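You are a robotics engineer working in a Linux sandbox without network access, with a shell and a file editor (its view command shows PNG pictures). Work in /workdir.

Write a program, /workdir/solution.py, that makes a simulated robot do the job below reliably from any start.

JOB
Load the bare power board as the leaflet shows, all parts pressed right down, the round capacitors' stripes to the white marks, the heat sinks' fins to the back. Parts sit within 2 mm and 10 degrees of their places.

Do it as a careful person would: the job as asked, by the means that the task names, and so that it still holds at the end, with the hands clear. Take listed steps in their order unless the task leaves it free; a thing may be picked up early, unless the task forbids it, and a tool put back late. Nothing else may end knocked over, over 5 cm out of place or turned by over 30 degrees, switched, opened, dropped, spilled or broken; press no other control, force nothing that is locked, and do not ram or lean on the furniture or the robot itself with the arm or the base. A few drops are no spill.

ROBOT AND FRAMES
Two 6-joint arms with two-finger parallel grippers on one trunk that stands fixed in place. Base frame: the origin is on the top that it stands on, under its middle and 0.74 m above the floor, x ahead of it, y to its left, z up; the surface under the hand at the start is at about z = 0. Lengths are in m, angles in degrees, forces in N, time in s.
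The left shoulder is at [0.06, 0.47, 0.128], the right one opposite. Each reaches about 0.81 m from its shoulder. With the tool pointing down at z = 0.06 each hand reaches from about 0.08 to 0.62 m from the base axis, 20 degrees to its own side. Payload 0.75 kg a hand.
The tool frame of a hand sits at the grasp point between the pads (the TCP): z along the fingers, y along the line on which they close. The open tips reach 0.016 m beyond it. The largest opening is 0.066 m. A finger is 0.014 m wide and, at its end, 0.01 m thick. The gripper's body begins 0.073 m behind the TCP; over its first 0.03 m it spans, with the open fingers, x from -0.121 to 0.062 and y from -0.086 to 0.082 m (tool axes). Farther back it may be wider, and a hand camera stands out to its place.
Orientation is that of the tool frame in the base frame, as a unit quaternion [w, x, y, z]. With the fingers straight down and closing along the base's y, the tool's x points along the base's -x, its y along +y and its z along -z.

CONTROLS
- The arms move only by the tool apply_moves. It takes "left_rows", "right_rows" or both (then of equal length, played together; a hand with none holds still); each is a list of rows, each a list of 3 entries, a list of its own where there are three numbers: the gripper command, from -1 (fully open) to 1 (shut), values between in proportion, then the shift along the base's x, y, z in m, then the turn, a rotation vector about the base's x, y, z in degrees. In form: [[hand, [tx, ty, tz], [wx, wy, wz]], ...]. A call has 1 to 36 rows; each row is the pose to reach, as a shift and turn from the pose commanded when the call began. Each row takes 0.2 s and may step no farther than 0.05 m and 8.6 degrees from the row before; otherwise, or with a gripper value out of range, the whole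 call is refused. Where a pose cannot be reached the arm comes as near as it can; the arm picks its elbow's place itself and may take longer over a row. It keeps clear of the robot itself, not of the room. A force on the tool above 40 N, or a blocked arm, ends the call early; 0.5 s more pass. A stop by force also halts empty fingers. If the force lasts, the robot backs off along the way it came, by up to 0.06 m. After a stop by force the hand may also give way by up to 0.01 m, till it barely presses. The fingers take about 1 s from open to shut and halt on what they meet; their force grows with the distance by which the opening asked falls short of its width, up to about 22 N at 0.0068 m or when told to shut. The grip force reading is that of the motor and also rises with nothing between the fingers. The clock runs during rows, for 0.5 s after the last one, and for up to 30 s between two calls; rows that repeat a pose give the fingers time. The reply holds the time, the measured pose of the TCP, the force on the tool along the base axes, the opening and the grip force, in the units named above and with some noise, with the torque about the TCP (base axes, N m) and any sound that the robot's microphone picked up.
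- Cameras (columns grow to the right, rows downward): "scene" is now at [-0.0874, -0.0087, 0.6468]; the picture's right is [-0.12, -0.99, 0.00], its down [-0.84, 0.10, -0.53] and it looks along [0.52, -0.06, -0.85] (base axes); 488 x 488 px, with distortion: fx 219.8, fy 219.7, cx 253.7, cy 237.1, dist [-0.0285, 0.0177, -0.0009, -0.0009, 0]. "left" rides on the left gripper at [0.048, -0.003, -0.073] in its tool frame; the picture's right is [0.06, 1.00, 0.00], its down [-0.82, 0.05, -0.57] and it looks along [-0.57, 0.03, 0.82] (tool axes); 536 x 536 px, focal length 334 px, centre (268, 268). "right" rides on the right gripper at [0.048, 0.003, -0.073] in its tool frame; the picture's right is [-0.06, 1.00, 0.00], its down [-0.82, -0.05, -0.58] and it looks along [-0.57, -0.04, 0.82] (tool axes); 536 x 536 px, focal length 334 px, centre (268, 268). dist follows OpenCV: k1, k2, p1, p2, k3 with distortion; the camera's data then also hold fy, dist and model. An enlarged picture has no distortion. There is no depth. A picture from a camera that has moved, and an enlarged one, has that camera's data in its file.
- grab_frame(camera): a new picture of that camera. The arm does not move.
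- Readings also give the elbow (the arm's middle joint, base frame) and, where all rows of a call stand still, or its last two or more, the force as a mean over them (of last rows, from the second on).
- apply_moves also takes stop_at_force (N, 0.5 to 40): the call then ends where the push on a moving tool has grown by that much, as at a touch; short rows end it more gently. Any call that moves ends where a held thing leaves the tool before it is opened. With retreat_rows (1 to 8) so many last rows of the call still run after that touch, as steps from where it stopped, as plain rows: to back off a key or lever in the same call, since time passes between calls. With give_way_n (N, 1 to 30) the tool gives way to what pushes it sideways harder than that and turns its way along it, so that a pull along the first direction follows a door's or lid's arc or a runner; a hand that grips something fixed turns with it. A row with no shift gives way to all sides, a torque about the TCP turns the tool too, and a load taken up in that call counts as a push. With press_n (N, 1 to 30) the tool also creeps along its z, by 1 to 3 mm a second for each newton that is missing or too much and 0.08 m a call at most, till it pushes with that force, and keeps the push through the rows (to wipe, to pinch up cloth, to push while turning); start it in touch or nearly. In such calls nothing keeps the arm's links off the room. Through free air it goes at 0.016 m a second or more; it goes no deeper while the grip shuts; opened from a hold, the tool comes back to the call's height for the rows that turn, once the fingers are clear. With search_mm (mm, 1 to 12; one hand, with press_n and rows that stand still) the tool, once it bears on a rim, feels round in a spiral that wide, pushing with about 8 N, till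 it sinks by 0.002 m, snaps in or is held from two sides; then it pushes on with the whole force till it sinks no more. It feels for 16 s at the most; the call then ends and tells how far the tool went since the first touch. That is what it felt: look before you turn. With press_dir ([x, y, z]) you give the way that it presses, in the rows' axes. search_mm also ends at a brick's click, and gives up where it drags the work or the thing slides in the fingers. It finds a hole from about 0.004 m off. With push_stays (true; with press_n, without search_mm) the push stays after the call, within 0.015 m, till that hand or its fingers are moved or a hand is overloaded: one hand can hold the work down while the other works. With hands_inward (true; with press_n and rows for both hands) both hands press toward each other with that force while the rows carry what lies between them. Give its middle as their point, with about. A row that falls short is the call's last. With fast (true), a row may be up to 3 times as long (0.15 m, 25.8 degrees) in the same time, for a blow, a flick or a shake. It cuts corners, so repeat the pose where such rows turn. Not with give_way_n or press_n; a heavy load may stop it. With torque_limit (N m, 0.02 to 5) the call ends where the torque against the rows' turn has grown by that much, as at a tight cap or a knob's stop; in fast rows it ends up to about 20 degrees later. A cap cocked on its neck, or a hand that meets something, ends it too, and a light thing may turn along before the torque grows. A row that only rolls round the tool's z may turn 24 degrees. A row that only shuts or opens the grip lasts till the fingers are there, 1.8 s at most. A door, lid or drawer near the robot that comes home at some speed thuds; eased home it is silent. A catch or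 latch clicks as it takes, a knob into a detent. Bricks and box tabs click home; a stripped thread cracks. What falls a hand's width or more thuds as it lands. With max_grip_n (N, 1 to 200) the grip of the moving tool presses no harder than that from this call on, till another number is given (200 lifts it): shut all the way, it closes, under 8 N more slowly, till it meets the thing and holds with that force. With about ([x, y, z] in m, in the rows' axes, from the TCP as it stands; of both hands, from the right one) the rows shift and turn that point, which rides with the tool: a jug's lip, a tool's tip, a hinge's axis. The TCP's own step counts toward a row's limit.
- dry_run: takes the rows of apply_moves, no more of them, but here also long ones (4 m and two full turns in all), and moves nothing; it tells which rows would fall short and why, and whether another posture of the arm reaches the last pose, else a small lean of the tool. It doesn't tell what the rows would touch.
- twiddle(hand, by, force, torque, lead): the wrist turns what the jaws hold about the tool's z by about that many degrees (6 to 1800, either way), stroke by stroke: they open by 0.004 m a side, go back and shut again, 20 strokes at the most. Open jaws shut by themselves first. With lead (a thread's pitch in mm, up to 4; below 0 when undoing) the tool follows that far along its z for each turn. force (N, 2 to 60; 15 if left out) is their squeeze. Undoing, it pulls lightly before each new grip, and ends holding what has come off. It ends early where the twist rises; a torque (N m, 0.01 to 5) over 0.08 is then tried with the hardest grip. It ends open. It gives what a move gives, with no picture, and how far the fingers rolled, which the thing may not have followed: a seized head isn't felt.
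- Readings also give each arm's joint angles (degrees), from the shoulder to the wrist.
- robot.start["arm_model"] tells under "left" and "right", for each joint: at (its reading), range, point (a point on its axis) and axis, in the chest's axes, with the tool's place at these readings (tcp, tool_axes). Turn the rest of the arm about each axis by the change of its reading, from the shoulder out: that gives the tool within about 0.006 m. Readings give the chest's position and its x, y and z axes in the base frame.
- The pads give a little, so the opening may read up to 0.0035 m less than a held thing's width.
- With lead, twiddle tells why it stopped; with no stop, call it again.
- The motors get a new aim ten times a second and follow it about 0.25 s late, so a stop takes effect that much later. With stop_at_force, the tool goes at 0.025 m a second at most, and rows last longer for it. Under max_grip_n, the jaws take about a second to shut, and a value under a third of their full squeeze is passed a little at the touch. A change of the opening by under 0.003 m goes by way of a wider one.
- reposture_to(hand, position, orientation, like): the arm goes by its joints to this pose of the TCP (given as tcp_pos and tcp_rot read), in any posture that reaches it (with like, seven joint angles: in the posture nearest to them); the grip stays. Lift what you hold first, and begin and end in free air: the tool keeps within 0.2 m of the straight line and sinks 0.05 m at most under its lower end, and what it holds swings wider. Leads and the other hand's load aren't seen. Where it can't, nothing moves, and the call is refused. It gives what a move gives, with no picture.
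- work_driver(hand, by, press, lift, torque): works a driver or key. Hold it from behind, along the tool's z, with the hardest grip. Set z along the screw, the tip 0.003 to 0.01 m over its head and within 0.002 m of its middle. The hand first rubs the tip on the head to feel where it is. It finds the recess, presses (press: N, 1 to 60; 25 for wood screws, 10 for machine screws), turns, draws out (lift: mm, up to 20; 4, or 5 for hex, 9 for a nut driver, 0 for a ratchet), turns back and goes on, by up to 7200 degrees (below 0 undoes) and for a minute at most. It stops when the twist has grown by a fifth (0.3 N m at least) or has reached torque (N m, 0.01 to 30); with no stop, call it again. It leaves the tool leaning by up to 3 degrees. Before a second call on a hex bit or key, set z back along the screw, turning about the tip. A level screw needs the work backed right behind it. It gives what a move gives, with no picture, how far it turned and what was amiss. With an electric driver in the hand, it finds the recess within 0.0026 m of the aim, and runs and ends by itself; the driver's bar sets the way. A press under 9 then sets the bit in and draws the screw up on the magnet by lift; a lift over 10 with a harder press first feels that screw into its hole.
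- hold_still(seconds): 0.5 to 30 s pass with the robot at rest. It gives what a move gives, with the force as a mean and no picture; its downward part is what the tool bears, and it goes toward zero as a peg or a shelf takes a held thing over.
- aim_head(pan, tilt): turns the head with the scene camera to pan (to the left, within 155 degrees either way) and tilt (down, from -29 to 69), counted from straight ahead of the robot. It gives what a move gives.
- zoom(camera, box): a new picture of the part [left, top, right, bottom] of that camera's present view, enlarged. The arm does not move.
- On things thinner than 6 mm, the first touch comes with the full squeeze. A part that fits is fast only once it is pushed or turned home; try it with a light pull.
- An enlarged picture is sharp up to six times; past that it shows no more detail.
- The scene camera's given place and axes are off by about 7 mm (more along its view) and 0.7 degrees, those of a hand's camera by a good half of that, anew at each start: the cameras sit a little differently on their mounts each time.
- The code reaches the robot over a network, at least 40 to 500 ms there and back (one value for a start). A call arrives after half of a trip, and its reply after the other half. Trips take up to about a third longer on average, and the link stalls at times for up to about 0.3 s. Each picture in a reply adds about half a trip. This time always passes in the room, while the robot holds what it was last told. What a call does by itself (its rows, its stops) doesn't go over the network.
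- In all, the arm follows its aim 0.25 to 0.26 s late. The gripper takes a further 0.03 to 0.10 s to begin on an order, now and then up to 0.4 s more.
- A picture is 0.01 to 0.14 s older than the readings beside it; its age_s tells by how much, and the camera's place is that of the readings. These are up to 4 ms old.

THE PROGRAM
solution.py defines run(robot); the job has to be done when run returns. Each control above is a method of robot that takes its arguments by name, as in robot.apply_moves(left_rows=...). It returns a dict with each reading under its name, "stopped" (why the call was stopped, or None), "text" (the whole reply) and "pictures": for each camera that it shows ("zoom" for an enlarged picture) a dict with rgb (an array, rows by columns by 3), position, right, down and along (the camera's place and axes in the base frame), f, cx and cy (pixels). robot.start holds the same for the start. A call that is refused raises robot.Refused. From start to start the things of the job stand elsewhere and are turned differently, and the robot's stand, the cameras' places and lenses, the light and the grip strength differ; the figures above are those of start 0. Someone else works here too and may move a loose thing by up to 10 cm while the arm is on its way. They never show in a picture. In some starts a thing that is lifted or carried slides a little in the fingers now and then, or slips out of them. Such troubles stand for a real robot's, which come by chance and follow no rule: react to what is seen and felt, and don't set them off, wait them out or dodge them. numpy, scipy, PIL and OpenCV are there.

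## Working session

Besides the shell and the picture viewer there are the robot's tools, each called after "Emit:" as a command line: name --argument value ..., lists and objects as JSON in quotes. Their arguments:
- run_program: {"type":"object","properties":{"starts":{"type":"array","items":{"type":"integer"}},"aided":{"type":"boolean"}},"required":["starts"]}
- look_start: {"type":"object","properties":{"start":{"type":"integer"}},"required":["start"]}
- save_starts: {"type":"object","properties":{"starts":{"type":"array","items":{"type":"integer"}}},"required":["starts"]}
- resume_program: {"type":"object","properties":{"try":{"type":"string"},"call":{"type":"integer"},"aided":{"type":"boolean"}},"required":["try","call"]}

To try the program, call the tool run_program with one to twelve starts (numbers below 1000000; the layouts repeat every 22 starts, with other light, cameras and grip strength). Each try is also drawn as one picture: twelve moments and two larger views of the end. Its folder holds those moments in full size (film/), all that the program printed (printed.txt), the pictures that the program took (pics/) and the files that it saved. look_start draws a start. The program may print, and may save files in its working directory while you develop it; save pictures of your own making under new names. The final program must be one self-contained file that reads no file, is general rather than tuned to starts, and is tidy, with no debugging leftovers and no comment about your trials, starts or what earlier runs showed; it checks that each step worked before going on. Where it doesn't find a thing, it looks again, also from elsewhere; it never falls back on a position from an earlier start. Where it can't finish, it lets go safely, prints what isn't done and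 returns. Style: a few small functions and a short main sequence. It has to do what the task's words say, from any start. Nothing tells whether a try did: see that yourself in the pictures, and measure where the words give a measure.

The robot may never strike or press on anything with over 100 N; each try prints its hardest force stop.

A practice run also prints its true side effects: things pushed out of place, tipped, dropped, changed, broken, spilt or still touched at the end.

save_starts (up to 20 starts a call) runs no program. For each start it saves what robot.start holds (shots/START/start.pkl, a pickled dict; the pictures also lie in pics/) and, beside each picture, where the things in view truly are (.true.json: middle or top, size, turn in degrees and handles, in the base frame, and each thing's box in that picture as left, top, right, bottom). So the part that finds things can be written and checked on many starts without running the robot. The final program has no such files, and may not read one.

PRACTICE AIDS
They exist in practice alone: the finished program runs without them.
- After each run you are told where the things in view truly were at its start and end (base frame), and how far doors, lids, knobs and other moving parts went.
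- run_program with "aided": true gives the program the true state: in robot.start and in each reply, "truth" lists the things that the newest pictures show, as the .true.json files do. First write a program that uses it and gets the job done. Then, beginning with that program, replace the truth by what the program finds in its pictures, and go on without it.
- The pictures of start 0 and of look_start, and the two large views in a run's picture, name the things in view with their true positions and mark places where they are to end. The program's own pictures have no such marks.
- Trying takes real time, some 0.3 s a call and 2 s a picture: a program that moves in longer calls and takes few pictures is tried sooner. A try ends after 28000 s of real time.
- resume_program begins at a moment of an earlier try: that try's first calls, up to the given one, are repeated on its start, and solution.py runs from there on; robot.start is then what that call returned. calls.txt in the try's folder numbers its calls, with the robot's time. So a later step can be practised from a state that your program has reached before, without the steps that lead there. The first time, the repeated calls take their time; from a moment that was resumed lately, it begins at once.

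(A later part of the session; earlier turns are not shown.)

```bash
cd /workdir; cat src/45_survey.py src/50_plan.py
```

```text
# ---------------------------------------------------------------- finding the loose parts

GROUND = 12.0
MAP_STEP, MAP_HALF = 1.5, 180


def standing_out(flat):
    """How much each pixel differs from what runs on for longer than any part in some direction."""
    log = (np.log(cv2.medianBlur(flat, 3) + np.float32(25)) * 100 - 320).clip(0, 255).astype(np.uint8)
    opened, closed = np.zeros_like(log), np.full_like(log, 255)
    for angle in np.arange(16) * np.pi / 16:
        end = np.round(25 * spin(2, angle)[:2, 0]).astype(int)
        line = cv2.line(np.zeros((51, 51), np.uint8), tuple(25 - end), tuple(25 + end), 1)
        opened = np.maximum(opened, cv2.morphologyEx(log, cv2.MORPH_OPEN, line))
        closed = np.minimum(closed, cv2.morphologyEx(log, cv2.MORPH_CLOSE, line))
    return np.maximum(log - opened.astype(np.float32), closed - log.astype(np.float32)).max(-1) / 100


def grid(centre, step, half, height):
    ticks = np.arange(-half, half + 1) * step
    return np.stack([*np.meshgrid(ticks + centre[0], ticks + centre[1]), np.full((len(ticks),) * 2, height)], -1)


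def spots_in(view, centre, hues):
    """Places about a centre where something small stands out and has the given hues, the clearest first."""
    def flat(image):
        return view.flattened(image, shift((*centre[:2], GROUND)), MAP_STEP, MAP_HALF)

    marks = soft((standing_out(flat(view.rgb)) - 0.2) / 0.08)
    for hue in hues:
        marks *= 2.5 * flat(likeness(view.hsv, hue))
    marks = cv2.GaussianBlur(marks, (0, 0), 4)
    peaks = (marks == cv2.dilate(marks, np.ones((13, 13)))) & (marks > 0.2)
    return grid(centre, MAP_STEP, MAP_HALF, GROUND)[peaks][np.argsort(-marks[peaks])]


def nearest_arm(rig, point):
    return min(rig.arms, key=lambda arm: norm(point - arm.shoulder[:3, 3]))


def measure_furniture(rig, bench):
    """Finds the mat by its two pink foams, and the leaflet by the pictures in its bottom row."""
    centre, match = bench.board[:3, 3], 0
    for side in (-1, 1):
        target = centre + side * 300 * Y
        arm = nearest_arm(rig, target)
        visit(rig, arm, target, (330, 290), downward_sights(25), bench.no_go)
        view, points = rig.look(arm), grid(target, 1, 220, FOAM_TOP)
        pink = likeness(sample(view.hsv, view.project(points)), "foam") - 0.4
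        shown = np.array([view.shows(row) for row in points])
        match = match + cv2.blur(pink * shown, (250, 240))[130:-130, 130:-130]
    middle = centre[:2] + cv2.minMaxLoc(match)[3] - 90
    arm = nearest_arm(rig, centre - 60 * Y)
    sights = [s for s in downward_sights(50) if s[0] > 0.4]
    visit(rig, arm, np.r_[middle + (190, -40), 40], (300, 260), sights, bench.no_go)
    view = rig.look(arm)
    points = np.array([(178 + 0.45 * up, y, 0.89 * up) for y in range(-240, 140) for up in range(25, 70, 5)]) + (*middle, 0)
    saturation = sample(view.hsv, view.project(points))[:, 1]
    shown = view.shows(points)
    profile = ((saturation - saturation[shown].mean()) * shown).reshape(380, -1).sum(1)
    pictures = np.repeat((-1.5, 0, 1, 0, -1.5, 0, 1), (31, 7, 94, 7, 54, 9, 95))
    bench.furnish(middle, np.correlate(profile, pictures).argmax() - 35)
    note("furniture", middle, np.correlate(profile, pictures).argmax() - 35)


def hues_of(name):
    return set(SHAPES[name].colours) & set(HUES)


def identify(view, spot, names):
    """The likeliest of the named parts at a spot; the grey ones are tried if no coloured one is plain."""
    hsv = view.flattened(view.hsv, pose(facing(unit(spot - view.eye)), spot), 1, 22)
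    coloured = [name for name in names for hue in hues_of(name) if 15 < likeness(hsv, hue).sum() < 1300]
    fits = {name: spot_fit(SHAPES[name], [view], spot, 14, 8) for name in coloured}
    if not any(fit.score > PLAIN and fit.share > 0.6 for fit in fits.values()):
        fits |= {name: spot_fit(SHAPES[name], [view], spot, 14, 8) for name in names if not hues_of(name)}
    if not fits:
        return None
    name = max(fits, key=lambda name: fits[name].score)
    fit = best_way_round(SHAPES[name], fits[name], [view])
    note("spot", Part(name, fit.pose), fit, [view])
    return Part(name, fit.pose, fit.score) if fit.score > 5 and fit.share > 0.42 else None


def in_full_view(view, points, margin):
    """Whether a view shows the points with their surroundings, and from near enough."""
    around = [view.shows(points + margin * move) for move in (0 * Z, X, -X, Y, -Y)]
    return np.all(around, 0) & (norm(points - view.eye, axis=1) < 430)


class Search:
    """A look over the bench for parts of some names: on and about the mat, or farther and on the board too."""

    def __init__(self, rig, bench, names, wide, hues=frozenset()):
        self.rig, self.bench, self.names, self.wide, self.hues = rig, bench, names, wide, hues
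        self.tried = []

    def possible(self, points):
        """Whether parts could lie at these points."""
        bench, margin = self.bench, 190 if self.wide else 85
        free = clearance(points + 20 * Z, [*FIXTURES, bench.leaflet] + ([] if self.wide else bench.holder)) > 4
        return free & (abs(points - bench.mat[:3, 3])[:, :2] < MAT.corners.max(0)[:2] + margin).all(1)

    def new_spots(self, view, centre):
        """Spots that have not been looked into and that nothing known accounts for."""
        bench = self.bench
        for spot in spots_in(view, centre, self.hues):
            raised = view.on_level(view.project(spot), BOARD_TOP + 7)
            on_board = (abs(apply(inv(bench.board), raised)[:2]) < (125, 90)).all()
            known = [s.at(bench.board) for s in CLIPS] if on_board else bench.holder
            known += [part.solid for part in bench.loose + bench.seated
                      if part.score > PLAIN and self.hues <= hues_of(part.name)]
            spot = raised if on_board else spot
            if (self.wide or not on_board) and all(norm(spot - other) > 14 for other in self.tried) \
                    and self.possible(spot[None])[0] and in_full_view(view, spot[None], 25)[0] \
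                    and not blocked(spot[None] - 2 * Z, view.eye, known, -2.5)[0]:
                self.tried.append(spot)
                yield spot

    def look_into(self, arm, spot):
        """Records the part at a spot, slid along the line of sight until it rests on something; gives it if new."""
        bench, view = self.bench, self.rig.look(arm, spot, 90)
        part = identify(view, spot, self.names)
        if not part or sum(norm(part.middle - place) < 15 for place in bench.mistakes) > 1:
            return None
        for _ in range(3):
            gap = np.clip(hovering(part, bench.furniture), -6, 6)
            part.pose = shift(unit(part.middle - view.eye) * gap) @ part.pose
        same = [other for other in bench.loose if other.name == part.name and norm(part.middle - other.middle) < 14]
        bench.loose = [other for other in bench.loose if other not in same] + [max([part, *same], key=score_of)]
        return None if same else part

    def parts(self, near):
        """New parts, sought outward from a place: a plain one at once, doubtful ones when their view is done."""
        rig, bench = self.rig, self.bench
        unseen = grid(bench.mat[:2, 3], 35, 19, GROUND).reshape(-1, 3)
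        unseen = unseen[self.possible(unseen) & (unseen[:, 0] > 20)]
        unseen[clearance(unseen, bench.holder) < 3, 2] = BOARD_TOP + 12
        while len(unseen):
            unseen = unseen[np.argsort(norm(unseen - near, axis=1))]
            centre = unseen[norm(unseen - unseen[0], axis=1) < 130].mean(0)
            arm, found = nearest_arm(rig, centre), []
            try:
                visit(rig, arm, centre, (310, 250), downward_sights(35), bench.no_go)
            except DeadEnd:
                unseen = unseen[norm(unseen - unseen[0], axis=1) > 60]
                continue
            view = rig.look(arm)
            view.screens += [bench.leaflet, *FIXTURES[1:]]
            note("overview", centre, len(unseen))
            for spot in self.new_spots(view, centre):
                found += filter(None, [self.look_into(arm, spot)])
                if len(self.names) == 1 and found and found[-1].score > PLAIN:
                    break
            else:
                unseen = unseen[~in_full_view(view, unseen, 38) & (norm(unseen - unseen[0], axis=1) > 40)]
            yield from sorted(found, key=score_of, reverse=True)
# ---------------------------------------------------------------- choosing how to hold a part

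HANDOVER_COST, HANDOVER_SLACK, STANDOFF = 3.0, 4.0, 55.0


class Holds:
    """Tool poses in a part's frame, with the width held, the opening that clears the part, and a cost."""

    def __init__(self, poses, widths, spans, costs):
        self.poses, self.widths, self.spans, self.costs = poses, widths, spans, costs

    def __getitem__(self, which):
        return Holds(*[column[which] for column in vars(self).values()])

    def __len__(self):
        return len(self.costs)

    def __or__(self, other):
        return Holds(*map(np.concatenate, zip(vars(self).values(), vars(other).values())))

    def dearer(self, costs):
        """The same holds with costs added, the cheapest first and the impossible ones left out."""
        costs = self.costs + costs
        return Holds(self.poses, self.widths, self.spans, costs)[np.argsort(costs)[:np.sum(costs < NEVER)]]


def thickness_map(shape, frame):
    """Cells of the frame's x-z plane that the part covers, and its least and greatest y at each."""
    ticks = np.arange(-int(shape.radius), shape.radius)
    cells = np.array(list(product(ticks, [0], ticks)))
    low, high = np.full(len(cells), 99.0), np.full(len(cells), -99.0)
    for colour in {piece.colour for piece in shape.pieces if not piece.mark} - {"pin"}:
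        planes = Solid(np.concatenate([p.corners for p in shape.pieces if p.colour == colour])).planes @ frame
        limits = -(cells @ planes[:, :3].T + planes[:, 3]) / (planes[:, 1] + 1e-9)
        a, b = limits[:, planes[:, 1] < -1e-9].max(1), limits[:, planes[:, 1] > -1e-9].min(1)
        low, high = np.where(a < b, np.minimum(low, a), low), np.where(a < b, np.maximum(high, b), high)
    return cells[low < high], low[low < high], high[low < high]


@lru_cache(maxsize=2)
def all_holds(shape):
    """Every pinch in which the finger tips lie well on two opposite sides of a part."""
    axis, found = round_axis(shape), []
    leans, depths = (48, np.arange(4, 10, 0.75)) if axis == 0 else (24, np.array([4, 5.5, 7.5, 10, 13, 16, 20]))
    for closing in spin(2, np.arange(4) * np.pi / 2) if axis is None else spin(axis, np.arange(12) * np.pi / 6):
        frame = pose(closing, shape.middle)
        cells, low, high = thickness_map(shape, frame)
        for R in spin(1, np.arange(leans) * 2 * np.pi / leans):
            x, _, z = (cells @ R).T
            tips = np.array(list(product(np.arange(-16, 17, 4), z.min() + depths)))
            side, depth = x - tips[:, :1], tips[:, 1:] - z
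            under = (depth > -1) & (abs(side) < 8)
            top = np.where(under, high, -99).max(1, keepdims=True)
            bottom = np.where(under, low, 99).min(1, keepdims=True)
            patches = (high > top - 0.7) * (low < bottom + 0.7) * np.exp(-(side / 6.5) ** 6) * (depth / 2).clip(0, 1)
            for (a, b), y1, y0, area, moment in zip(tips, top[:, 0], bottom[:, 0], patches.sum(1), patches @ cells):
                if area > 26:
                    y = (y0 + y1) / 2
                    found.append((frame @ pose(R) @ shift((a, y, b) - TIP), y1 - y0,
                                  2 * max(high.max() - y, y - low.min()), 4 * np.exp(-area / 70) + norm(moment) / area / 10))
    return Holds(*map(np.array, zip(*found))).dearer(0)


def rough_holds(part):
    """Pinches across a lying part's middle from all sides: not firm, but good enough to move it."""
    corners = apply(part.pose, part.shape.corners) - part.middle
    levels = max(corners[:, 2].min() + 1.5, -8) + np.array([0, 3, 6])
    heading, lean, level = np.array(list(product(np.arange(24) * 15 * DEG, np.arange(-3, 4) * 15 * DEG,
                                                 levels[levels < corners[:, 2].max() - 2.4]))).T
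    R = spin(2, heading) @ spin(1, np.pi + lean)
    low, high = (corners @ R[:, :, 1].T).min(0), (corners @ R[:, :, 1].T).max(0)
    depth = -(level + 7 * abs(np.sin(lean))) / np.cos(lean)
    poses = pose(R, part.middle) @ shift(np.outer((low + high) / 2, Y) + np.outer(depth, Z) - TIP)
    askew = 1 - abs(R[:, :, 1] @ part.pose[:3, :3]).max(1)
    return Holds(inv(part.pose) @ poses, np.full(len(R), 2 * part.shape.half.min()), high - low,
                 6 + 12 * askew + (level - levels[0]) / 1.5)


def shuffled(holds, failures):
    """The holds with their costs varied, so that after a failure others are chosen."""
    rng = np.random.default_rng(failures)
    return holds.dearer(min(failures, 3) * 0.8 * (1 + np.sin(holds.poses[:, :3, 1:3].reshape(-1, 6) @ rng.normal(0, 2, 6))))


def hand_outline(holds, slack):
    """Points round each hold's hand in its tool frame, from shut to opened by a slack on each side."""
    shut = hand_points(0)
    side, outward = np.sign(hand_points(2) - shut), np.minimum(abs(shut[:, 1]) / 10, 1)
    spread = holds.widths[:, None] / 2 + outward * ((holds.spans - holds.widths)[:, None] / 2 + slack)
    return (shut + side * spread[..., None]).astype(np.float32)


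def hand_distance(points, holds, slack):
    """The least distance of each set of points, given in the tool's frame, from that hold's hand."""
    folded = points.copy()
    beyond = abs(points[..., 1]) - holds.widths[:, None] / 2
    folded[..., 1] = beyond - beyond.clip(0, (holds.spans - holds.widths)[:, None] / 2 + slack)
    return np.minimum(clearance(folded, fingers(0)[2:], 6), clearance(points, PALM, 24) / 4).min(1)


def tightness(room, least):
    return np.where(room > least, 3 * np.exp((least - np.maximum(room, least)) / 1.3), NEVER)


def placing_costs(arm, holds, T, solids, slack, retreat):
    """The cost of each hold on a part that stands at T, for reach, lean and room round the hand."""
    tools = T @ holds.poses
    lean = np.arccos(np.clip(-tools[:, 2, 2], -1, 1))
    costs = np.where(lean < 50 * DEG, (lean / (30 * DEG)) ** 2, NEVER)
    k = np.flatnonzero(costs < NEVER)
    q = [arm.solve(U) for U in (tools[k], shift(retreat * Z) @ tools[k], tools[k] @ shift(-retreat * Z))]
    costs[k] += np.max([strain(angles) for angles in q], 0)
    k = np.flatnonzero(costs < NEVER)
    points = apply(tools[k], hand_outline(holds[k], slack))
    room = clearance(points, solids + KEEP_OUT, 12)
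    room[:, -len(PALM_POINTS):] = room[:, -len(PALM_POINTS):] / 2 - 2
    costs[k] += tightness(room.min(1, initial=12), 0)
    return costs


def seating_costs(bench, arm, holds, slot):
    """For each of the part's ways round and each hold, the cost of seating the part with it."""
    off_axis = norm(apply(holds.poses, PAD)[:, :2] - SHAPES[slot.name].middle[:2], axis=1)
    lean = 1 - abs(holds.poses[:, 2, 2]) if slot.name != "fuse" else 0
    return np.array([placing_costs(arm, holds, bench.seat(slot) @ twin, bench.solids(), 2, 40)
                     for twin in twins(SHAPES[slot.name])]) + (off_axis / 5) ** 2 + 8 * lean


def picking_costs(bench, arm, holds, part):
    """For each hold the cost of picking the part up with it, and the slack that the fingers get."""
    solids, slacks = bench.solids(part), np.array([5, 3.5, 2])
    T = shift(-np.clip(hovering(part, solids), -2.5, 2.5) * Z) @ part.pose
    costs = np.array([placing_costs(arm, holds, T, solids, slack, STANDOFF) + 2 / (slack - 1) for slack in slacks])
    return costs.min(0), slacks[costs.argmin(0)]


def passable(holds, partners, enough):
    """The holds that can pass a part to or from one of the partners, with the whole cost."""
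    best = np.full(len(holds), NEVER)
    facing_each = holds.poses[:, :3, 2] @ partners.poses[:, :3, 2].T
    first, second = np.nonzero(facing_each < 0.55)
    costs = HANDOVER_COST + partners.costs[second] + 1.5 * (facing_each[first, second] + 0.1) ** 2
    order = np.argsort(holds.costs[first] + costs)[:90000]
    for k in np.array_split(order, len(order) // 1500 + 1):
        k = k[costs[k] < best[first[k]] - 0.3]
        a, b = holds[first[k]], partners[second[k]]
        between = (inv(a.poses) @ b.poses).astype(np.float32)
        room = hand_distance(apply(between, hand_outline(b, HANDOVER_SLACK)), a, HANDOVER_SLACK)
        free = room > 1.3
        back = apply(inv(between[free]).astype(np.float32), hand_outline(a[free], HANDOVER_SLACK))
        room[free] = np.minimum(room[free], hand_distance(back, b[free], HANDOVER_SLACK))
        np.minimum.at(best, first[k], costs[k] + 2 * tightness(room, 1.3))
        if np.sum(best < NEVER) >= enough and len(k) and (holds.costs + best).min() < (a.costs + costs[k]).max() + 0.5:
            break
    return holds.dearer(best)


class Ways:
    """The holds from which each arm can get a part into its slot, at once or through the other hand."""

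    def __init__(self, rig, bench, slot, failures=0):
        self.rig, self.bench, self.slot = rig, bench, slot
        self.holds = shuffled(all_holds(SHAPES[slot.name]), failures)
        self.seating = {arm: self.direct(arm, self.holds) for arm in rig.arms}

    def direct(self, arm, holds):
        return holds.dearer(seating_costs(self.bench, arm, holds, self.slot).min(0))

    @lru_cache(maxsize=2)
    def between(self, arm):
        return passable(self.holds[:2500], self.seating[self.rig.other(arm)][:200], 200)

    def onward(self, arm, holds, limit=NEVER):
        """The holds with the cost of all that is still to come; ways dearer than a limit are not sought."""
        other, ways = self.rig.other(arm), self.direct(arm, holds)
        for count, seating in ((1, self.seating[other]), (2, self.seating[arm])):
            if len(seating) and len(holds):
                least = holds.costs[0] + seating.costs[0] + count * HANDOVER_COST + (count - 1) * self.holds.costs[0]
                if least + 1 < ways.costs.min(initial=limit):
                    ways = ways | passable(holds[:600], seating[:400] if count == 1 else self.between(other), 1)
        return ways.dearer(0)


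def levelling(part):
    """For a round part, the turn about its axis after which some of its holds close level."""
    axis, up = round_axis(part.shape), part.pose[2, :3]
    if axis is None:
        return np.eye(4)
    return turn(np.arctan2(up[(axis + 2) % 3], up[(axis + 1) % 3]) * np.eye(3)[axis], part.shape.middle)


def plan_pick(rig, bench, part, ways=None):
    """The best arm and hold for picking a part up, with a view to seating it if ways are given."""
    holds, best = (ways.holds if ways else all_holds(part.shape))[:], (NEVER, None, None)
    holds.poses = levelling(part) @ holds.poses
    holds = holds if ways else holds | rough_holds(part)
    for arm in sorted(rig.arms, key=lambda arm: norm(part.middle - arm.shoulder[:3, 3])):
        picks = holds.dearer(picking_costs(bench, arm, holds, part)[0])
        picks = ways.onward(arm, picks, best[0]) if ways else picks
        if len(picks) and picks.costs[0] < best[0]:
            best = picks.costs[0], arm, picks[:1]
    return best


def present_hold(arm):
    tool, body = inv(arm.load.pose), apply(arm.load.pose, arm.load.shape.corners)
    span = 2 * abs(body[:, 1]).max()
    return Holds(tool[None], np.array([min(arm.width + 2, span)]), np.array([span]), np.zeros(1))


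def plan_meeting(rig, bench, giver, hold):
    """Joint angles at which the giver offers its load so that the other hand can take it with a hold."""
    taker, solids = rig.other(giver), bench.no_go
    turns = np.array([facing(z) @ spin(2, roll) for z in directions(260) if z[2] < 0.3 for roll in np.arange(18) * np.pi / 9])
    places = np.array(list(product((260, 340), np.arange(-240, 241, 80), (125, 165, 215, 275))), float)
    over_foam = clearance(places * (1, 1, 0), bench.foams) < -14
    taking, found = giver.load.pose @ hold.poses[0], []
    for place, soft_landing in zip(places, over_foam):
        tools = pose(turns, place) @ shift(-TIP)
        a, b = giver.solve(tools), taker.solve(tools @ taking)
        costs = strain(a) + strain(b) + place[2] / 120 - 0.7 * soft_landing + effort(giver, a) / 15
        found += [(costs[k], tools[k]) for k in np.argsort(costs)[:12] if costs[k] < NEVER]
    for _, T in sorted(found, key=lambda pair: pair[0]):
        back = np.array([np.eye(4), shift(-STANDOFF * Z)])
        a, b = giver.solve(T @ back), taker.solve(T @ taking @ back)
        if min(leeway(a).min(), leeway(b).min()) > 0 and taker.room(b, solids, 16).min() > 15 \
                and giver.room(a, solids + taker.solids(b[0])[:2], 16).min() > 15:
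            return a[0], b[1]
    return None


def plan_handover(rig, bench, giver, ways):
    """The other hand's hold and the arms' meeting, or None if the giver had better seat its load itself."""
    held, taker = present_hold(giver), rig.other(giver)
    own = ways.direct(giver, held).costs.min(initial=NEVER)
    if own < HANDOVER_COST + 2:
        return None
    holds = passable(ways.seating[taker], held, 20)
    if holds.costs.min(initial=NEVER) > 2 * HANDOVER_COST + 3:
        holds = (holds | passable(ways.between(taker), held, 20)).dearer(0)
    for k in np.flatnonzero(holds.costs < own)[:8]:
        meeting = plan_meeting(rig, bench, giver, holds[[k]])
        if meeting:
            return holds[[k]], meeting
    if own >= NEVER:
        raise DeadEnd(f"the {giver.load.name} cannot be passed on")
    return None
```

```bash
cd /workdir; cat src/60_skills.py src/70_seat.py src/90_main.py
```

```text
# ---------------------------------------------------------------- handling a part

def close_view(rig, bench, arm, part, unlike=None):
    """An enlarged picture of a part from a free line of sight, well apart from another one if given."""
    solids = bench.solids(part)
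    corners = apply(part.pose, part.shape.hull.corners)
    corners = corners[corners[:, 2] > part.middle[2]]
    sights = [s for s in downward_sights(48) if unlike is None or s @ unlike < np.cos(38 * DEG)]
    hidden = np.array([blocked(corners, part.middle - 150 * s, solids, 2).mean() for s in sights])
    try:
        visit(rig, arm, part.middle, (130, 175), np.array(sights)[hidden <= np.median(hidden)], bench.no_go)
    except DeadEnd:
        visit(rig, arm, part.middle, (150, 200, 260), sights, bench.no_go)
    view = rig.look(arm, part.middle, 2 * part.shape.radius + 36)
    view.screens += [p.solid for p in bench.seated] + [s.at(bench.board) for s in RAILS]
    return view


def examine(rig, bench, part):
    """Measures a loose part's pose from two sides; if it is not there, it is struck from the record."""
    arm, shape = nearest_arm(rig, part.middle), part.shape
    views = [close_view(rig, bench, arm, part)]
    fit = locate(shape, views, part.middle, 14, [part.pose])
    note("first", part, fit, views)
    if convincing(fit):
        part.pose = fit.pose
        line = unit(part.middle - views[0].eye)
        views.append(close_view(rig, bench, arm, part, line))
        fit = locate(shape, views, part.middle, 8, [shift(along * line) @ part.pose for along in (-6, -3, 0, 3, 6)])
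        note("examine", part, fit, views)
    if not convincing(fit) or hovering(Part(part.name, fit.pose), bench.holder) < -6:
        bench.forget(part)
        return False
    part.pose, part.score = fit.pose, fit.score
    if part.name == "fuse":
        part.pose = part.pose @ levelling(part)
    bench.loose = [other for other in bench.loose if clearance(other.middle, [part.solid]) > 1] + [part]
    return True


def seen_again(rig, arm, part, depth_error=1.5):
    """The fit of a part that is already known well, as this arm's camera sees it now."""
    view = rig.look(arm, part.middle, 2 * part.shape.radius + 20)
    turns, axes = [turn(angle * DEG * Z, part.middle) for angle in (0, -6, 6)], facing(unit(part.middle - view.eye))
    fit = follow_up(part.shape, part.pose, view, turns, axes.T[:2], trust(1.5, (1.5, 1.5, depth_error), axes))
    note("again", part, fit, [view])
    return fit


def inspect(rig, arm, all_ways=False):
    """Measures how the load lies between the fingers; with all_ways, also which way round it is."""
    load, shape = arm.load, arm.load.shape
    view = rig.look(arm, arm.carried.middle, 2 * shape.radius + 18).moved(inv(arm.tool()))
    turns = [turn(angle * DEG * Y, PAD) for angle in (0, -7, 7, -14, 14, -22, 22, -32, 32)]
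    fit = follow_up(shape, load.pose, view, turns, np.array([X, Z]), trust((4, 10, 4), (3, 0.7, 3)))
    note("inspect", load, fit, [view])
    if all_ways or not convincing(fit):
        other = best_way_round(shape, fit, [view]) if convincing(fit) else locate(shape, [view], load.middle, 10)
        if other.score > fit.score + 10:
            note("other way", load, other, [view])
            fit = other
    if not convincing(fit):
        raise DeadEnd(f"the {load.name} is not seen between the fingers")
    load.pose = by_stripe(shape, fit, [view]).pose


def reach(rig, arm, part, hold, slack):
    """Slides the fingers round a part, which part() gives as it lies just then."""
    def goal():
        return part().pose @ hold.poses[0]

    depth = TIP[2] - apply(inv(hold.poses[0]), part().shape.corners)[:, 2].min()
    arm.opening = min(hold.spans[0] + 2 * slack, WIDEST)
    rig.settle(arm, goal() @ shift(-(depth + 4) * Z), 1.5, 3)
    rig.settle(arm, goal(), 1.2, 3)
    note("reached", arm.miss(goal()) @ goal()[:3, :3], arm.force)
    if norm(arm.miss(goal())) > 3:
        raise Trouble(f"the fingers did not get round the {part().name}")


def pinch(rig, arm, part, hold):
    """Shuts the fingers on a part and takes it as the load, squared up between them."""
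    rig.grip(arm, 0)
    slip = inv(arm.tool()) @ part.pose @ hold.poses[0]
    note("pinch", part.name, arm.width, hold.widths[0], slip)
    if not max(hold.widths[0] - 5, 1.2) < arm.width < hold.spans[0] + 2:
        raise Trouble(f"the fingers missed the {part.name}")
    slip = shift((apply(slip, PAD) - PAD) * (1, 0, 1)) @ turn(rotvec(slip) * Y, PAD)
    arm.load = Part(part.name, slip @ inv(hold.poses[0]))


def let_go(rig, arm, slack, push=np.zeros(3)):
    opening = present_hold(arm).spans[0] + 2 * slack
    arm.load = None
    rig.grip(arm, opening, push)
    rig.step(arm, arm.tool() @ shift(-STANDOFF * Z))


def pick(rig, bench, part, arm, hold):
    slack = picking_costs(bench, arm, hold, part)[1][0]
    arm.opening = WIDEST
    bring(rig, arm, arm.solve(part.pose @ hold.poses[0] @ shift(-STANDOFF * Z)), bench.no_go)
    fit = seen_again(rig, arm, part, 0.12)
    if not convincing(fit):
        raise Trouble(f"the {part.name} has moved")
    part.pose = fit.pose
    reach(rig, arm, lambda: Part(part.name, shift(-0.8 * (part.name == "fuse") * Z) @ part.pose), hold, slack)
    pinch(rig, arm, part, hold)
    bench.loose.remove(part)
    rig.step(arm, shift(STANDOFF * Z) @ arm.tool())
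    inspect(rig, arm, all_ways=True)


def hand_over(rig, bench, giver, hold, meeting):
    taker, planned = rig.other(giver), giver.load.pose
    taker.opening = min(hold.spans[0] + 24, WIDEST)
    travel(rig, dict(zip((giver, taker), meeting)), bench.no_go)
    rig.grip(giver, 0)
    inspect(rig, giver)
    slid = apply(giver.load.pose, giver.load.shape.corners) - apply(planned, giver.load.shape.corners)
    if norm(slid, axis=1).max() > 3 and not len(passable(hold, present_hold(giver), 1)):
        raise Trouble(f"the {giver.load.name} has slid in the fingers")
    fit = seen_again(rig, taker, giver.carried)
    if not convincing(fit):
        raise Trouble(f"the {giver.load.name} is not seen from the other hand")
    offered = Part(giver.load.name, inv(giver.tool()) @ fit.pose)
    reach(rig, taker, lambda: Part(offered.name, giver.tool() @ offered.pose), hold, HANDOVER_SLACK)
    pinch(rig, taker, Part(offered.name, giver.tool() @ offered.pose), hold)
    let_go(rig, giver, 3)
    inspect(rig, taker, all_ways=True)


def free_spots(bench, radius):
    """Level places on the foams and on the mat before the board, each with the room round it."""
    strip = apply(bench.mat, [(-133, y, MAT_TOP) for y in range(-140, 141, 20)])
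    spots = np.concatenate([grid(foam.corners.mean(0), 30, 3, FOAM_TOP).reshape(-1, 3) for foam in bench.foams]
                           + [strip] * int(radius < 22))
    room = clearance(spots + 5 * Z, [part.solid for part in bench.loose] + bench.holder + KEEP_OUT, 70)
    return [(spot, free) for spot, free in zip(spots, room) if free > min(radius + 10, room.max() - 1)]


def set_down(rig, bench, arm, for_both=False):
    """Lays the load on a free spot in the hand's handiest attitude, if asked where both hands reach it."""
    load, options = arm.load, []
    for (spot, free), heading in product(free_spots(bench, load.shape.radius), np.arange(8) * np.pi / 4):
        T = pose(spin(2, heading) @ DOWNWARD) @ load.pose
        T = shift(spot - apply(T, load.shape.middle)) @ laid_flat(load.shape, T)
        lowest = np.r_[apply(T, load.shape.corners), apply(T @ inv(load.pose), hand_points(arm.gap))][:, 2].min()
        T = shift((spot[2] + 1 - lowest) * Z) @ T @ inv(load.pose)
        own, others = (strain(a.solve(np.array([T, shift(STANDOFF * Z) @ T]))).max() for a in (arm, rig.other(arm)))
        options.append((own + for_both * min(others, 20) + effort(arm, arm.solve(T)) / 5 - free / 10 - spot[2] / 4, T))
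    T = min(options, key=lambda option: option[0])[1]
    bring(rig, arm, arm.solve(shift(STANDOFF * Z) @ T), bench.no_go)
    rig.step(arm, T)
    bench.loose.append(arm.carried)
    let_go(rig, arm, 5)
# ---------------------------------------------------------------- seating a part

ENTRY = {"fuse": 6.0, "fuse cover": 9.0}


def check_board(rig, bench, arm, slot):
    """Refits the board's pose about a slot as this arm's camera sees it now."""
    view = rig.look(arm)
    view.screens += [part.solid for part in bench.seated + ([arm.carried] if arm.load else [])]
    known = board_pose(*bench.board[:2, 3], heading_of(bench.board))
    fit = fit_print(known, view, (2.5, 2, 1.5, 1, 1), trust((0.1, 0.1, 0.3), (1, 1, 0.4)))
    if fit.share < 0.6:
        fit = max(fit, search_print(view, known[:2, 3], 110, heading_of(known) + np.arange(-15, 16, 3) * DEG), key=score_of)
    note("print", fit.score, fit.share, inv(bench.board) @ fit.pose)
    if fit.score > 20 and fit.share > 0.5:
        bench.board = pose(spin(2, heading_of(fit.pose)), apply(fit.pose, slot[1:])) @ shift(-np.array(slot[1:]))


def off_seat(bench, slot, T):
    """For a part at this pose, how far its foot is beside its seat and how far above it at the most."""
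    shape = SHAPES[slot.name]
    foot = np.array([X, -X, Y / 2, -Y / 2]) * shape.half * (0.8, slot.name != "fuse", 0)
    offsets = min((apply(inv(bench.seat(slot)) @ T @ twin, foot) - foot for twin in twins(shape)), key=norm)
    if slot.name != "fuse" and T[2, 2] < 0.9:
        return NEVER, NEVER
    return norm(offsets[:, :2], axis=1).max(), offsets[:, 2].max()


def engaged(bench, slot, T):
    """Whether a part at this pose has entered its slot."""
    aside, above = off_seat(bench, slot, T)
    return aside < 4 and above < ENTRY.get(slot.name, PIN) - 2


def seating_pose(bench, arm, slot):
    """The handiest pose of the tool at which its load is seated."""
    costs = seating_costs(bench, arm, present_hold(arm), slot)[:, 0]
    if costs.min() >= NEVER:
        raise Trouble(f"the {slot.name} lies badly in the fingers")
    return bench.seat(slot) @ twins(arm.load.shape)[costs.argmin()] @ inv(arm.load.pose)


def line_up(rig, bench, arm, slot):
    """Brings the load over its slot and looks at both; gives the tool's pose at which it is seated."""
    goal = seating_pose(bench, arm, slot)
    for _ in range(2):
        bring(rig, arm, arm.solve(shift(48 * Z) @ goal), bench.no_go)
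        check_board(rig, bench, arm, slot)
        inspect(rig, arm, all_ways=True)
        planned, goal = goal, seating_pose(bench, arm, slot)
        if norm(rotvec(goal @ inv(planned))) < 20 * DEG and norm((goal - planned)[:3, 3]) < 15:
            return goal
    raise Trouble(f"the {slot.name} could not be lined up")


def go_in(rig, bench, arm, slot, goal):
    """Lowers the load, feels round if it stands on something and pushes it in; tells whether it has entered."""
    def height():
        return off_seat(bench, slot, arm.carried.pose)[1]

    entry = ENTRY.get(slot.name, PIN)
    rig.step(arm, shift((entry + 5) * Z) @ goal)
    rig.settle(arm, shift((entry + 1.5) * Z) @ goal, (0.7, 0.7, 1.5), 5)
    note("above", arm, slot, bench)
    rig.step(arm, shift((entry - 3) * Z) @ goal)
    note("down", arm, slot, bench)
    for force in (4, 9):
        if height() > entry - 2.6:
            rig.bear_down(arm, goal, force)
            note("pushed", arm, slot, bench)
    if height() > entry - 1.6:
        rig.feel_round(arm)
        note("felt", arm, slot, bench)
    for force in (9, 14):
        if 1 < height() < entry - 1.6:
            rig.bear_down(arm, goal, force)
            note("home", arm, slot, bench)
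    inspect(rig, arm)
    note("seen", arm, slot, bench)
    return engaged(bench, slot, arm.carried.pose)


def insert(rig, bench, arm, slot):
    for _ in range(3):
        if go_in(rig, bench, arm, slot, line_up(rig, bench, arm, slot)):
            bench.filled.append(slot)
            return let_go(rig, arm, 2.5, -4 * Z)
        rig.step(arm, shift(40 * Z) @ arm.tool())
    raise DeadEnd(f"the {slot.name} does not go in")


def pressing_holds():
    """Poses of the shut hand, upright or leaning, whose lowest part is at the origin."""
    leans, tip = np.arange(-24, 25, 12) * DEG, finger_corners([(0, -7, 7, -10, 10)], 1, 0)
    turns = [spin(2, a) @ spin(0, b) @ spin(1, c) @ DOWNWARD for a, b, c in product(np.arange(4) * np.pi / 2, leans, leans)]
    poses = [pose(R) @ shift(-tip[tip @ R[2] < (tip @ R[2]).min() + 0.1].mean(0)) for R in turns]
    return Holds(np.array(poses), *np.zeros((3, len(poses))))


def press_home(rig, bench, slot, force):
    """Presses on the top of a part with shut fingers; gives how far it stands proud as they feel it."""
    def top():
        return bench.seat(slot) @ shift((SHAPES[slot.name].middle + SHAPES[slot.name].half) * Z)

    holds, over = pressing_holds(), shift(3 * Z) @ top()
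    costs = np.array([placing_costs(arm, holds, over, bench.solids(), 0, 40) + effort(arm, arm.solve(over @ holds.poses)) / 2
                      for arm in rig.arms])
    which, k = divmod(costs.argmin(), len(holds))
    arm = rig.arms[which]
    arm.opening = 0
    bring(rig, arm, arm.solve(shift(40 * Z) @ top() @ holds.poses[k]), bench.no_go)
    check_board(rig, bench, arm, slot)
    goal = top() @ holds.poses[k]
    rig.settle(arm, shift(5 * Z) @ goal, (1.2, 1.2, 3), 3)
    rig.step(arm, goal)
    for _ in range(2):
        rig.bear_down(arm, goal, force)
        note("top press", arm.name, arm.miss(goal), arm.force)
    proud = arm.miss(goal)[2]
    rig.step(arm, shift(STANDOFF * Z) @ arm.tool())
    rig.grip(arm, WIDEST)
    return proud


def plainly_in(rig, bench, slot):
    """Whether one look from the nearest hand shows the part in its slot and the right way round."""
    part = Part(slot.name, bench.seat(slot))
    arm = min(rig.arms, key=lambda arm: norm(arm.tool()[:3, 3] - part.middle))
    view = rig.look(arm, part.middle, 2 * part.shape.radius + 30)
    view.screens += [other.solid for other in bench.seated if norm(other.middle - part.middle) > 5]
    starts = [shift(height * Z) @ part.pose for height in (0, 1.5, 3, 4.5)]
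    fit = best_fit(part.shape, starts, [view], stiffness=trust((2, 2, 2), (0.3, 0.3, 1.5)))
    note("seated", part, fit, [view])
    return convincing(fit) and engaged(bench, slot, fit.pose) and abs(stripe_angle(part.shape, fit.pose, view)) < 40 * DEG


def measured_in(rig, bench, slot, most):
    """Whether two looks show the part in its slot, at most so proud; if not, it counts as loose again."""
    part = Part(slot.name, bench.seat(slot))
    bench.filled.remove(slot)
    bench.loose.append(part)
    found = examine(rig, bench, part)
    aside, above = off_seat(bench, slot, part.pose)
    note("off seat", aside, above)
    if not found or aside > 3.5 or above > most:
        return False
    bench.loose.remove(part)
    bench.filled.append(slot)
    return True


def confirm(rig, bench, slot):
    """Presses a part right down in its slot and makes sure of it."""
    for force in (18, 24):
        if not plainly_in(rig, bench, slot) and not measured_in(rig, bench, slot, ENTRY.get(slot.name, PIN) - 1.5):
            raise Trouble(f"the {slot.name} has not stayed in its place")
        if abs(press_home(rig, bench, slot, force)) < 1:
            return
    if not measured_in(rig, bench, slot, 1.5):
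        raise Trouble(f"the {slot.name} does not go right down")
# ---------------------------------------------------------------- the job

TRIES = 10


def candidates(rig, bench, name):
    """The known parts of a name, the plainest first; then, or if one has gone astray, what a search turns up."""
    def known():
        return sorted((part for part in bench.loose if part.name == name), key=score_of, reverse=True)

    if name not in bench.astray:
        yield from known()
    near = bench.astray.pop(name, bench.board[:3, 3])
    for hues in [hues_of(name), set()] if hues_of(name) else [set()]:
        yield from Search(rig, bench, [name], True, hues).parts(near)
    yield from known()
    bench.mistakes = []


def make_room(rig, bench, part):
    """Lays a part that cannot be used as it lies where both hands reach it, or else moves one of its neighbours."""
    for other in sorted(bench.loose, key=lambda other: norm(other.middle - part.middle)):
        if other is part or norm(other.middle - part.middle) < 70 and examine(rig, bench, other):
            _, arm, hold = plan_pick(rig, bench, other)
            if arm:
                pick(rig, bench, other, arm, hold)
                return set_down(rig, bench, arm, for_both=other is part)
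    raise Trouble(f"there is no room to grasp the {part.name}")


def fetch(rig, bench, ways):
    """Finds a part for the slot and picks it up; gives the arm that holds it."""
    name = ways.slot.name
    for _ in range(3):
        part = next((part for part in candidates(rig, bench, name) if examine(rig, bench, part)), None)
        if part is None:
            raise Trouble(f"no {name} was found")
        _, arm, hold = plan_pick(rig, bench, part, ways)
        if arm:
            note("pick", name, _, arm.name, part.pose[2, :3], hold.poses[0][:3, 1], hold.poses[0][:3, 2], apply(hold.poses[0], PAD))
            pick(rig, bench, part, arm, hold)
            return arm
        note("room", name, part.pose)
        make_room(rig, bench, part)
    raise Trouble(f"no way was found to use the {name}")


def fill(rig, bench, slot, failures):
    """Gets a part into a slot, passing it between the hands until one can seat it."""
    ways = Ways(rig, bench, slot, failures)
    arm = next((arm for arm in rig.arms if arm.load), None) or fetch(rig, bench, ways)
    for _ in range(3):
        plan = plan_handover(rig, bench, arm, ways)
        if plan is None:
            break
        note("pass", plan[0].costs[0], plan[0].poses[0][:3, 1], plan[0].poses[0][:3, 2], apply(plan[0].poses[0], PAD))
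        hand_over(rig, bench, arm, *plan)
        arm = rig.other(arm)
    insert(rig, bench, arm, slot)


def free_hands(rig, bench, keep=None):
    """Gets the hands clear of things and lays down what they hold, except for a part of the given name."""
    for arm in sorted(rig.arms, key=lambda arm: arm.load is not None):
        if not arm.load and arm.opening == 0:
            rig.grip(arm, arm.width + 8)
        if arm.room(arm.q, bench.no_go + rig.other(arm).solids(), 11) < 10:
            with suppress(DeadEnd):
                rig.step(arm, shift(STANDOFF * Z) @ arm.tool() if arm.load else arm.tool() @ shift(-STANDOFF * Z))
    for arm in rig.arms:
        if arm.load and arm.load.name != keep:
            set_down(rig, bench, arm)


def load_slot(rig, bench, slot):
    """Tries until a part is seen to be seated in the slot; tells whether it is."""
    keep = slot.name
    for failures in range(TRIES):
        note("checkpoint", rig, bench)
        try:
            if failures:
                free_hands(rig, bench, keep)
            if slot not in bench.filled:
                fill(rig, bench, slot, failures)
            confirm(rig, bench, slot)
            return True
        except Trouble as trouble:
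            print(f"{trouble}; trying again")
            keep = None if isinstance(trouble, DeadEnd) or failures % 3 == 2 else slot.name
            if isinstance(trouble, Lost):
                bench.astray[trouble.part.name] = trouble.part.middle
    return False


def prepare(rig):
    """Calibrates the arms and looks the bench over; gives what was learnt, or None."""
    for _ in range(3):
        try:
            bench = Bench(calibrate(rig))
            measure_furniture(rig, bench)
            list(Search(rig, bench, list(SHAPES), False).parts(bench.board[:3, 3]))
            return bench
        except Trouble as trouble:
            print(f"{trouble}; trying again")
    return None


def withdraw(rig, bench):
    for _ in range(3):
        with suppress(Trouble):
            free_hands(rig, bench)
            return travel(rig, {arm: resting(arm) for arm in rig.arms}, bench.no_go)


def run(robot):
    rig, to_do = Rig(robot), list(SLOTS)
    bench = prepare(rig)
    if bench:
        while to_do and load_slot(rig, bench, to_do[0]):
            to_do.pop(0)
        withdraw(rig, bench)
    print("not loaded: " + ", ".join(slot.name for slot in to_do) if to_do else "all parts are seated")
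```

```bash
cd /workdir; cat dev/harness.py dev/exp11.py dev/build.py
```

```text
# ---- dev harness
import resource, pickle, time as _time, os, traceback, re, sys
np.set_printoptions(precision=2, suppress=True, linewidth=170)
class Proxy:
    def __init__(s, robot): s._r=robot; s.n=0; s.t=robot.start.get("time",0); s.last=None; s.Refused=robot.Refused; s.start=robot.start
    def __getattr__(s, name):
        f=getattr(s._r,name)
        def g(**k):
            if os.path.exists('/workdir/STOP') or os.path.exists('STOP'): raise SystemExit('stopped by hand')
            r=f(**k); s.n+=1; s.t=r.get("time",s.t); s.last=r; return r
        return g
def arm_state(a):
    d=dict(a.__dict__); d['load']=None if a.load is None else (a.load.name,a.load.pose); return d
def restore_rig(robot, states):
    rig=Rig.__new__(Rig); rig.robot=robot; rig.heard=''; rig.arms=[]
    for d in states:
        a=Arm.__new__(Arm); a.__dict__.update(d); rig.arms.append(a)
        if a.load: a.load=Part(*a.load)
        if 'tool_offset' not in d: a.tool_offset=shift(a.given_mount[:3,3]-CAMERA_PLACES[a.name]); a.set_errors(a.errors); a.load=a.load and Part(a.load.name,inv(a.tool_offset)@a.load.pose)
    return rig
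def pk(v): return (v.rgb, v.focal, v.centre, v.camera, [(s.corners, s.planes) for s in v.screens])
ROBOT=[None]; COUNT=[0]
def overlay(view,items,text=''):
    im=view.rgb[...,::-1].copy()
    for shape,T in items:
        p,t,w=shown_edges(shape,T,view)
        for q,ww in zip(view.project(apply(T,p)),w):
            cv2.circle(im,(int(q[0]*16),int(q[1]*16)),16,(0,255,0) if ww>0.45 else (255,0,255),-1,cv2.LINE_AA,4)
    cv2.putText(im,text,(5,22),0,0.7,(0,0,255),2)
    return im
def fmt(x):
    if isinstance(x,np.ndarray) and x.shape==(4,4): return fmt(x[:3,3])+fmt(rotvec(x)/DEG)
    if isinstance(x,np.ndarray): return '('+' '.join('%.1f'%v for v in x.ravel())+')'
    return '%.2f'%x if isinstance(x,(float,np.floating)) else str(x)
PICS=globals().get('PICS',()); RIG=[None]
def tell_truth(name,middle,seat=None):
    T=[t for t in (ROBOT[0].last or {}).get('truth',[]) if t['name'].replace('ceramic ','').startswith(name) and ('cover' in t['name'])==('cover' in name) and 'centre' in t] if ROBOT[0] else []
    if T:
        t=min(T,key=lambda t:norm(np.array(t['centre'])*1e3-middle)); c=np.array(t['centre'])*1e3
        print('     truth',fmt(c),'minus belief',fmt(c-middle),'' if seat is None else 'in seat '+fmt(apply(inv(seat),c)),'yaw',t.get('yaw'),'tilt',t.get('tilt'),flush=True)
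def note(kind,*a):
    r=ROBOT[0]; head='%d %.0f %s'%(r.n,r.t,kind) if r else kind
    if kind=='reply':
        r_=a[0]; t=[l for l in r_['text'].split('\n') if l and 'stops so far' not in l and not re.match(r'(left|right)[_ ](tcp|cont|wrist|grip|joint|elbow|mean)|chest|head pan|time:',l)]
        if t or r_['stopped']: print(head,r_['stopped'],t,flush=True)
    elif len(a)==3 and isinstance(a[0],Arm):
        arm,slot,b=a; T=inv(b.seat(slot))@arm.carried.pose; T=min((T@w for w in twins(arm.load.shape)),key=lambda T:norm(rotvec(T)))
        print(head,fmt(T),'off %.1f %.1f'%off_seat(b,slot,arm.carried.pose),'F',fmt(arm.force),'w %.1f'%arm.width,flush=True)
        if slot.name in PICS and r:
            v=Rig.look(RIG[0],arm,arm.carried.middle,70); COUNT[0]+=1; cv2.imwrite('dbg/%04d_%s.jpg'%(COUNT[0],kind),overlay(v,[(arm.load.shape,arm.carried.pose)],'%d %s'%(r.n,kind)))
        if r and (slot.name in PICS or kind=='seen'): tell_truth(slot.name,arm.carried.middle,b.seat(slot))
    elif kind=='checkpoint':
        rig,b=a; RIG[0]=rig; d=dict(board=b.board,mat=b.mat,lshift=b.leaflet.corners[:,1].mean()-b.mat[1,3],filled=[SLOTS.index(s) for s in b.filled],loose=[(p.name,p.pose,p.score) for p in b.loose],mistakes=b.mistakes,astray=b.astray)
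        os.makedirs('ck',exist_ok=True); pickle.dump((d,[arm_state(x) for x in rig.arms]),open('ck/%d.pkl'%r.n,'wb')); print(head,'==== filled',len(b.filled),'loose',len(b.loose),'cpu %.0f rss %d wall %s'%(_time.process_time(),resource.getrusage(0).ru_maxrss/1024,_time.strftime('%H:%M')),flush=True)
    elif len(a)==3 and isinstance(a[1],Fit):
        part,fit,views=a; d=fit.pose@inv(part.pose)
        print(head,part.name,'%.0f %.2f'%fit[:2],'at',fmt(apply(fit.pose,part.shape.middle)),'moved',fmt(apply(d,part.middle)-part.middle),fmt(rotvec(d)/DEG),flush=True)
        if kind in('examine','seated','again'): tell_truth(part.name,apply(fit.pose,part.shape.middle))
        os.makedirs('dbg',exist_ok=True)
        for k,v in enumerate(views):
            COUNT[0]+=1; name='dbg/%04d_%s'%(COUNT[0],kind)
            cv2.imwrite(name+'.jpg',overlay(v,[(part.shape,fit.pose)],'%d %s %.0f %.2f'%(r.n if r else 0,kind,*fit[:2])))
            pickle.dump((getattr(part,'name',''),part.pose,fit.pose,(cv2.imencode('.jpg',v.rgb,[1,97])[1],)+pk(v)[1:]),open(name+'.pkl','wb'))
    else: print(head,*map(fmt,a),flush=True)
def start_from(robot,path):
    robot=ROBOT[0]=Proxy(robot); board,st=pickle.load(open(path,'rb')); rig=restore_rig(robot,st)
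    for a in rig.arms: a.checks=np.full(6,4.)
    return rig,Bench(board)
def bench_from(d):
    b=Bench(d['board']); b.furnish(d['mat'][:2,3],d['lshift']); b.filled=[SLOTS[i] for i in d['filled']]; b.loose=[Part(*p) for p in d['loose']]; b.mistakes=d['mistakes']; b.astray=d.get('astray',{}); return b
def resume_from(robot,run,n):
    robot=ROBOT[0]=Proxy(robot); robot.n=n; d,st=pickle.load(open(glob.glob(f'/workdir/runs/{run}*/ck/{n}.pkl')[0],'rb'))
    return restore_rig(robot,st),bench_from(d)
import glob
START=int(os.getcwd().split('start')[-1]) if 'start' in os.getcwd() else None
if 'run' in globals():
    _run=run
    def run(robot):
        sys.stdout=open('log.txt','w',buffering=1); ROBOT[0]=Proxy(robot)
        try: _run(ROBOT[0])
        except Exception: traceback.print_exc(file=sys.stdout); raise
TRIES=5
def run(robot):
    if START in NULL:
        for _ in range(60): robot.hold_still(seconds=30)
        return
    rig=Rig(robot); bench=prepare(rig)
    for slot in SLOTS:
        t=robot.t; ok=load_slot(rig,bench,slot); print('RESULT',slot.name,ok,'%.0f %.0f'%(robot.t,robot.t-t))
        if not ok:
            with suppress(Trouble): free_hands(rig,bench)
    withdraw(rig,bench)
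NULL=(3,)
import glob,sys,re
fs=sorted(glob.glob('/workdir/src/*.py'))
txt='\n\n'.join(open(f).read() for f in fs)
if len(sys.argv)==1: txt=re.sub(r'(?m)^ *note\(.*\n','',txt)
for extra in sys.argv[1:]: txt+='\n\n'+open(extra).read()
compile(txt,'solution.py','exec')
open('/workdir/solution.py','w').write(txt); print(len(txt.splitlines()),'lines')
```

```bash
cd /workdir; cp -r src dev/src_before_027; grep -h -o "\[.*\]" runs/025_start*/log.txt | grep -v "^\[[0-9 .-]*\]$" | sed 's/[0-9][0-9.]*/N/g' | sort | uniq -c | sort -rn | head -40
```

```text
     36 ['heard: snap']
      7 ['heard: pop']
      5 ["left hand out of reach, approached as far as the arm can: row N (row N: the arm would meet the robot's body; short by N m and N degrees)"]
      3 ['stopped in row N (left hand): the held thing left the tool; the commanded pose is now the measured one']
      2 ['the right tool went since the first touch: [N, -N, -N]']
      2 ['the right tool went since the first touch: [-N, N, -N]', 'heard: snap', 'stopped in row N (right hand): it sank and bears again, or is held from two sides; the commanded pose is now the measured one']
      2 ['the right tool went since the first touch: [-N, -N, -N]', 'stopped in row N (right hand): it sank and bears again, or is held from two sides; the commanded pose is now the measured one']
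      2 ['the left tool went since the first touch: [N, N, -N]', 'heard: snap', 'stopped in row N (left hand): it sank and bears again, or is held from two sides; the commanded pose is now the measured one']
      1 ['the right tool went since the first touch: [N, N, N]']
      1 ['the right tool went since the first touch: [N, -N, -N]', 'stopped in row N (right hand): it sank and bears again, or is held from two sides; the commanded pose is now the measured one']
      1 ['the right tool went since the first touch: [-N, -N, N]']
      1 ['the right tool went since the first touch: [-N, -N, -N]']
      1 ['the right tool went since the first touch: [-N, -N, -N]', 'heard: snap', 'stopped in row N (right hand): it sank and bears again, or is held from two sides; the commanded pose is now the measured one']
      1 ['the left tool went since the first touch: [-N, N, -N]']
      1 ['the left tool went since the first touch: [-N, N, -N]', 'stopped in row N (left hand): it sank and bears again, or is held from two sides; the commanded pose is now the measured one']
      1 ['stopped in row N (left hand): the force on the tool passed its limit at N N (the readings are from after the stop); the commanded pose is now the measured one']
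      1 ['heard: thud']
```

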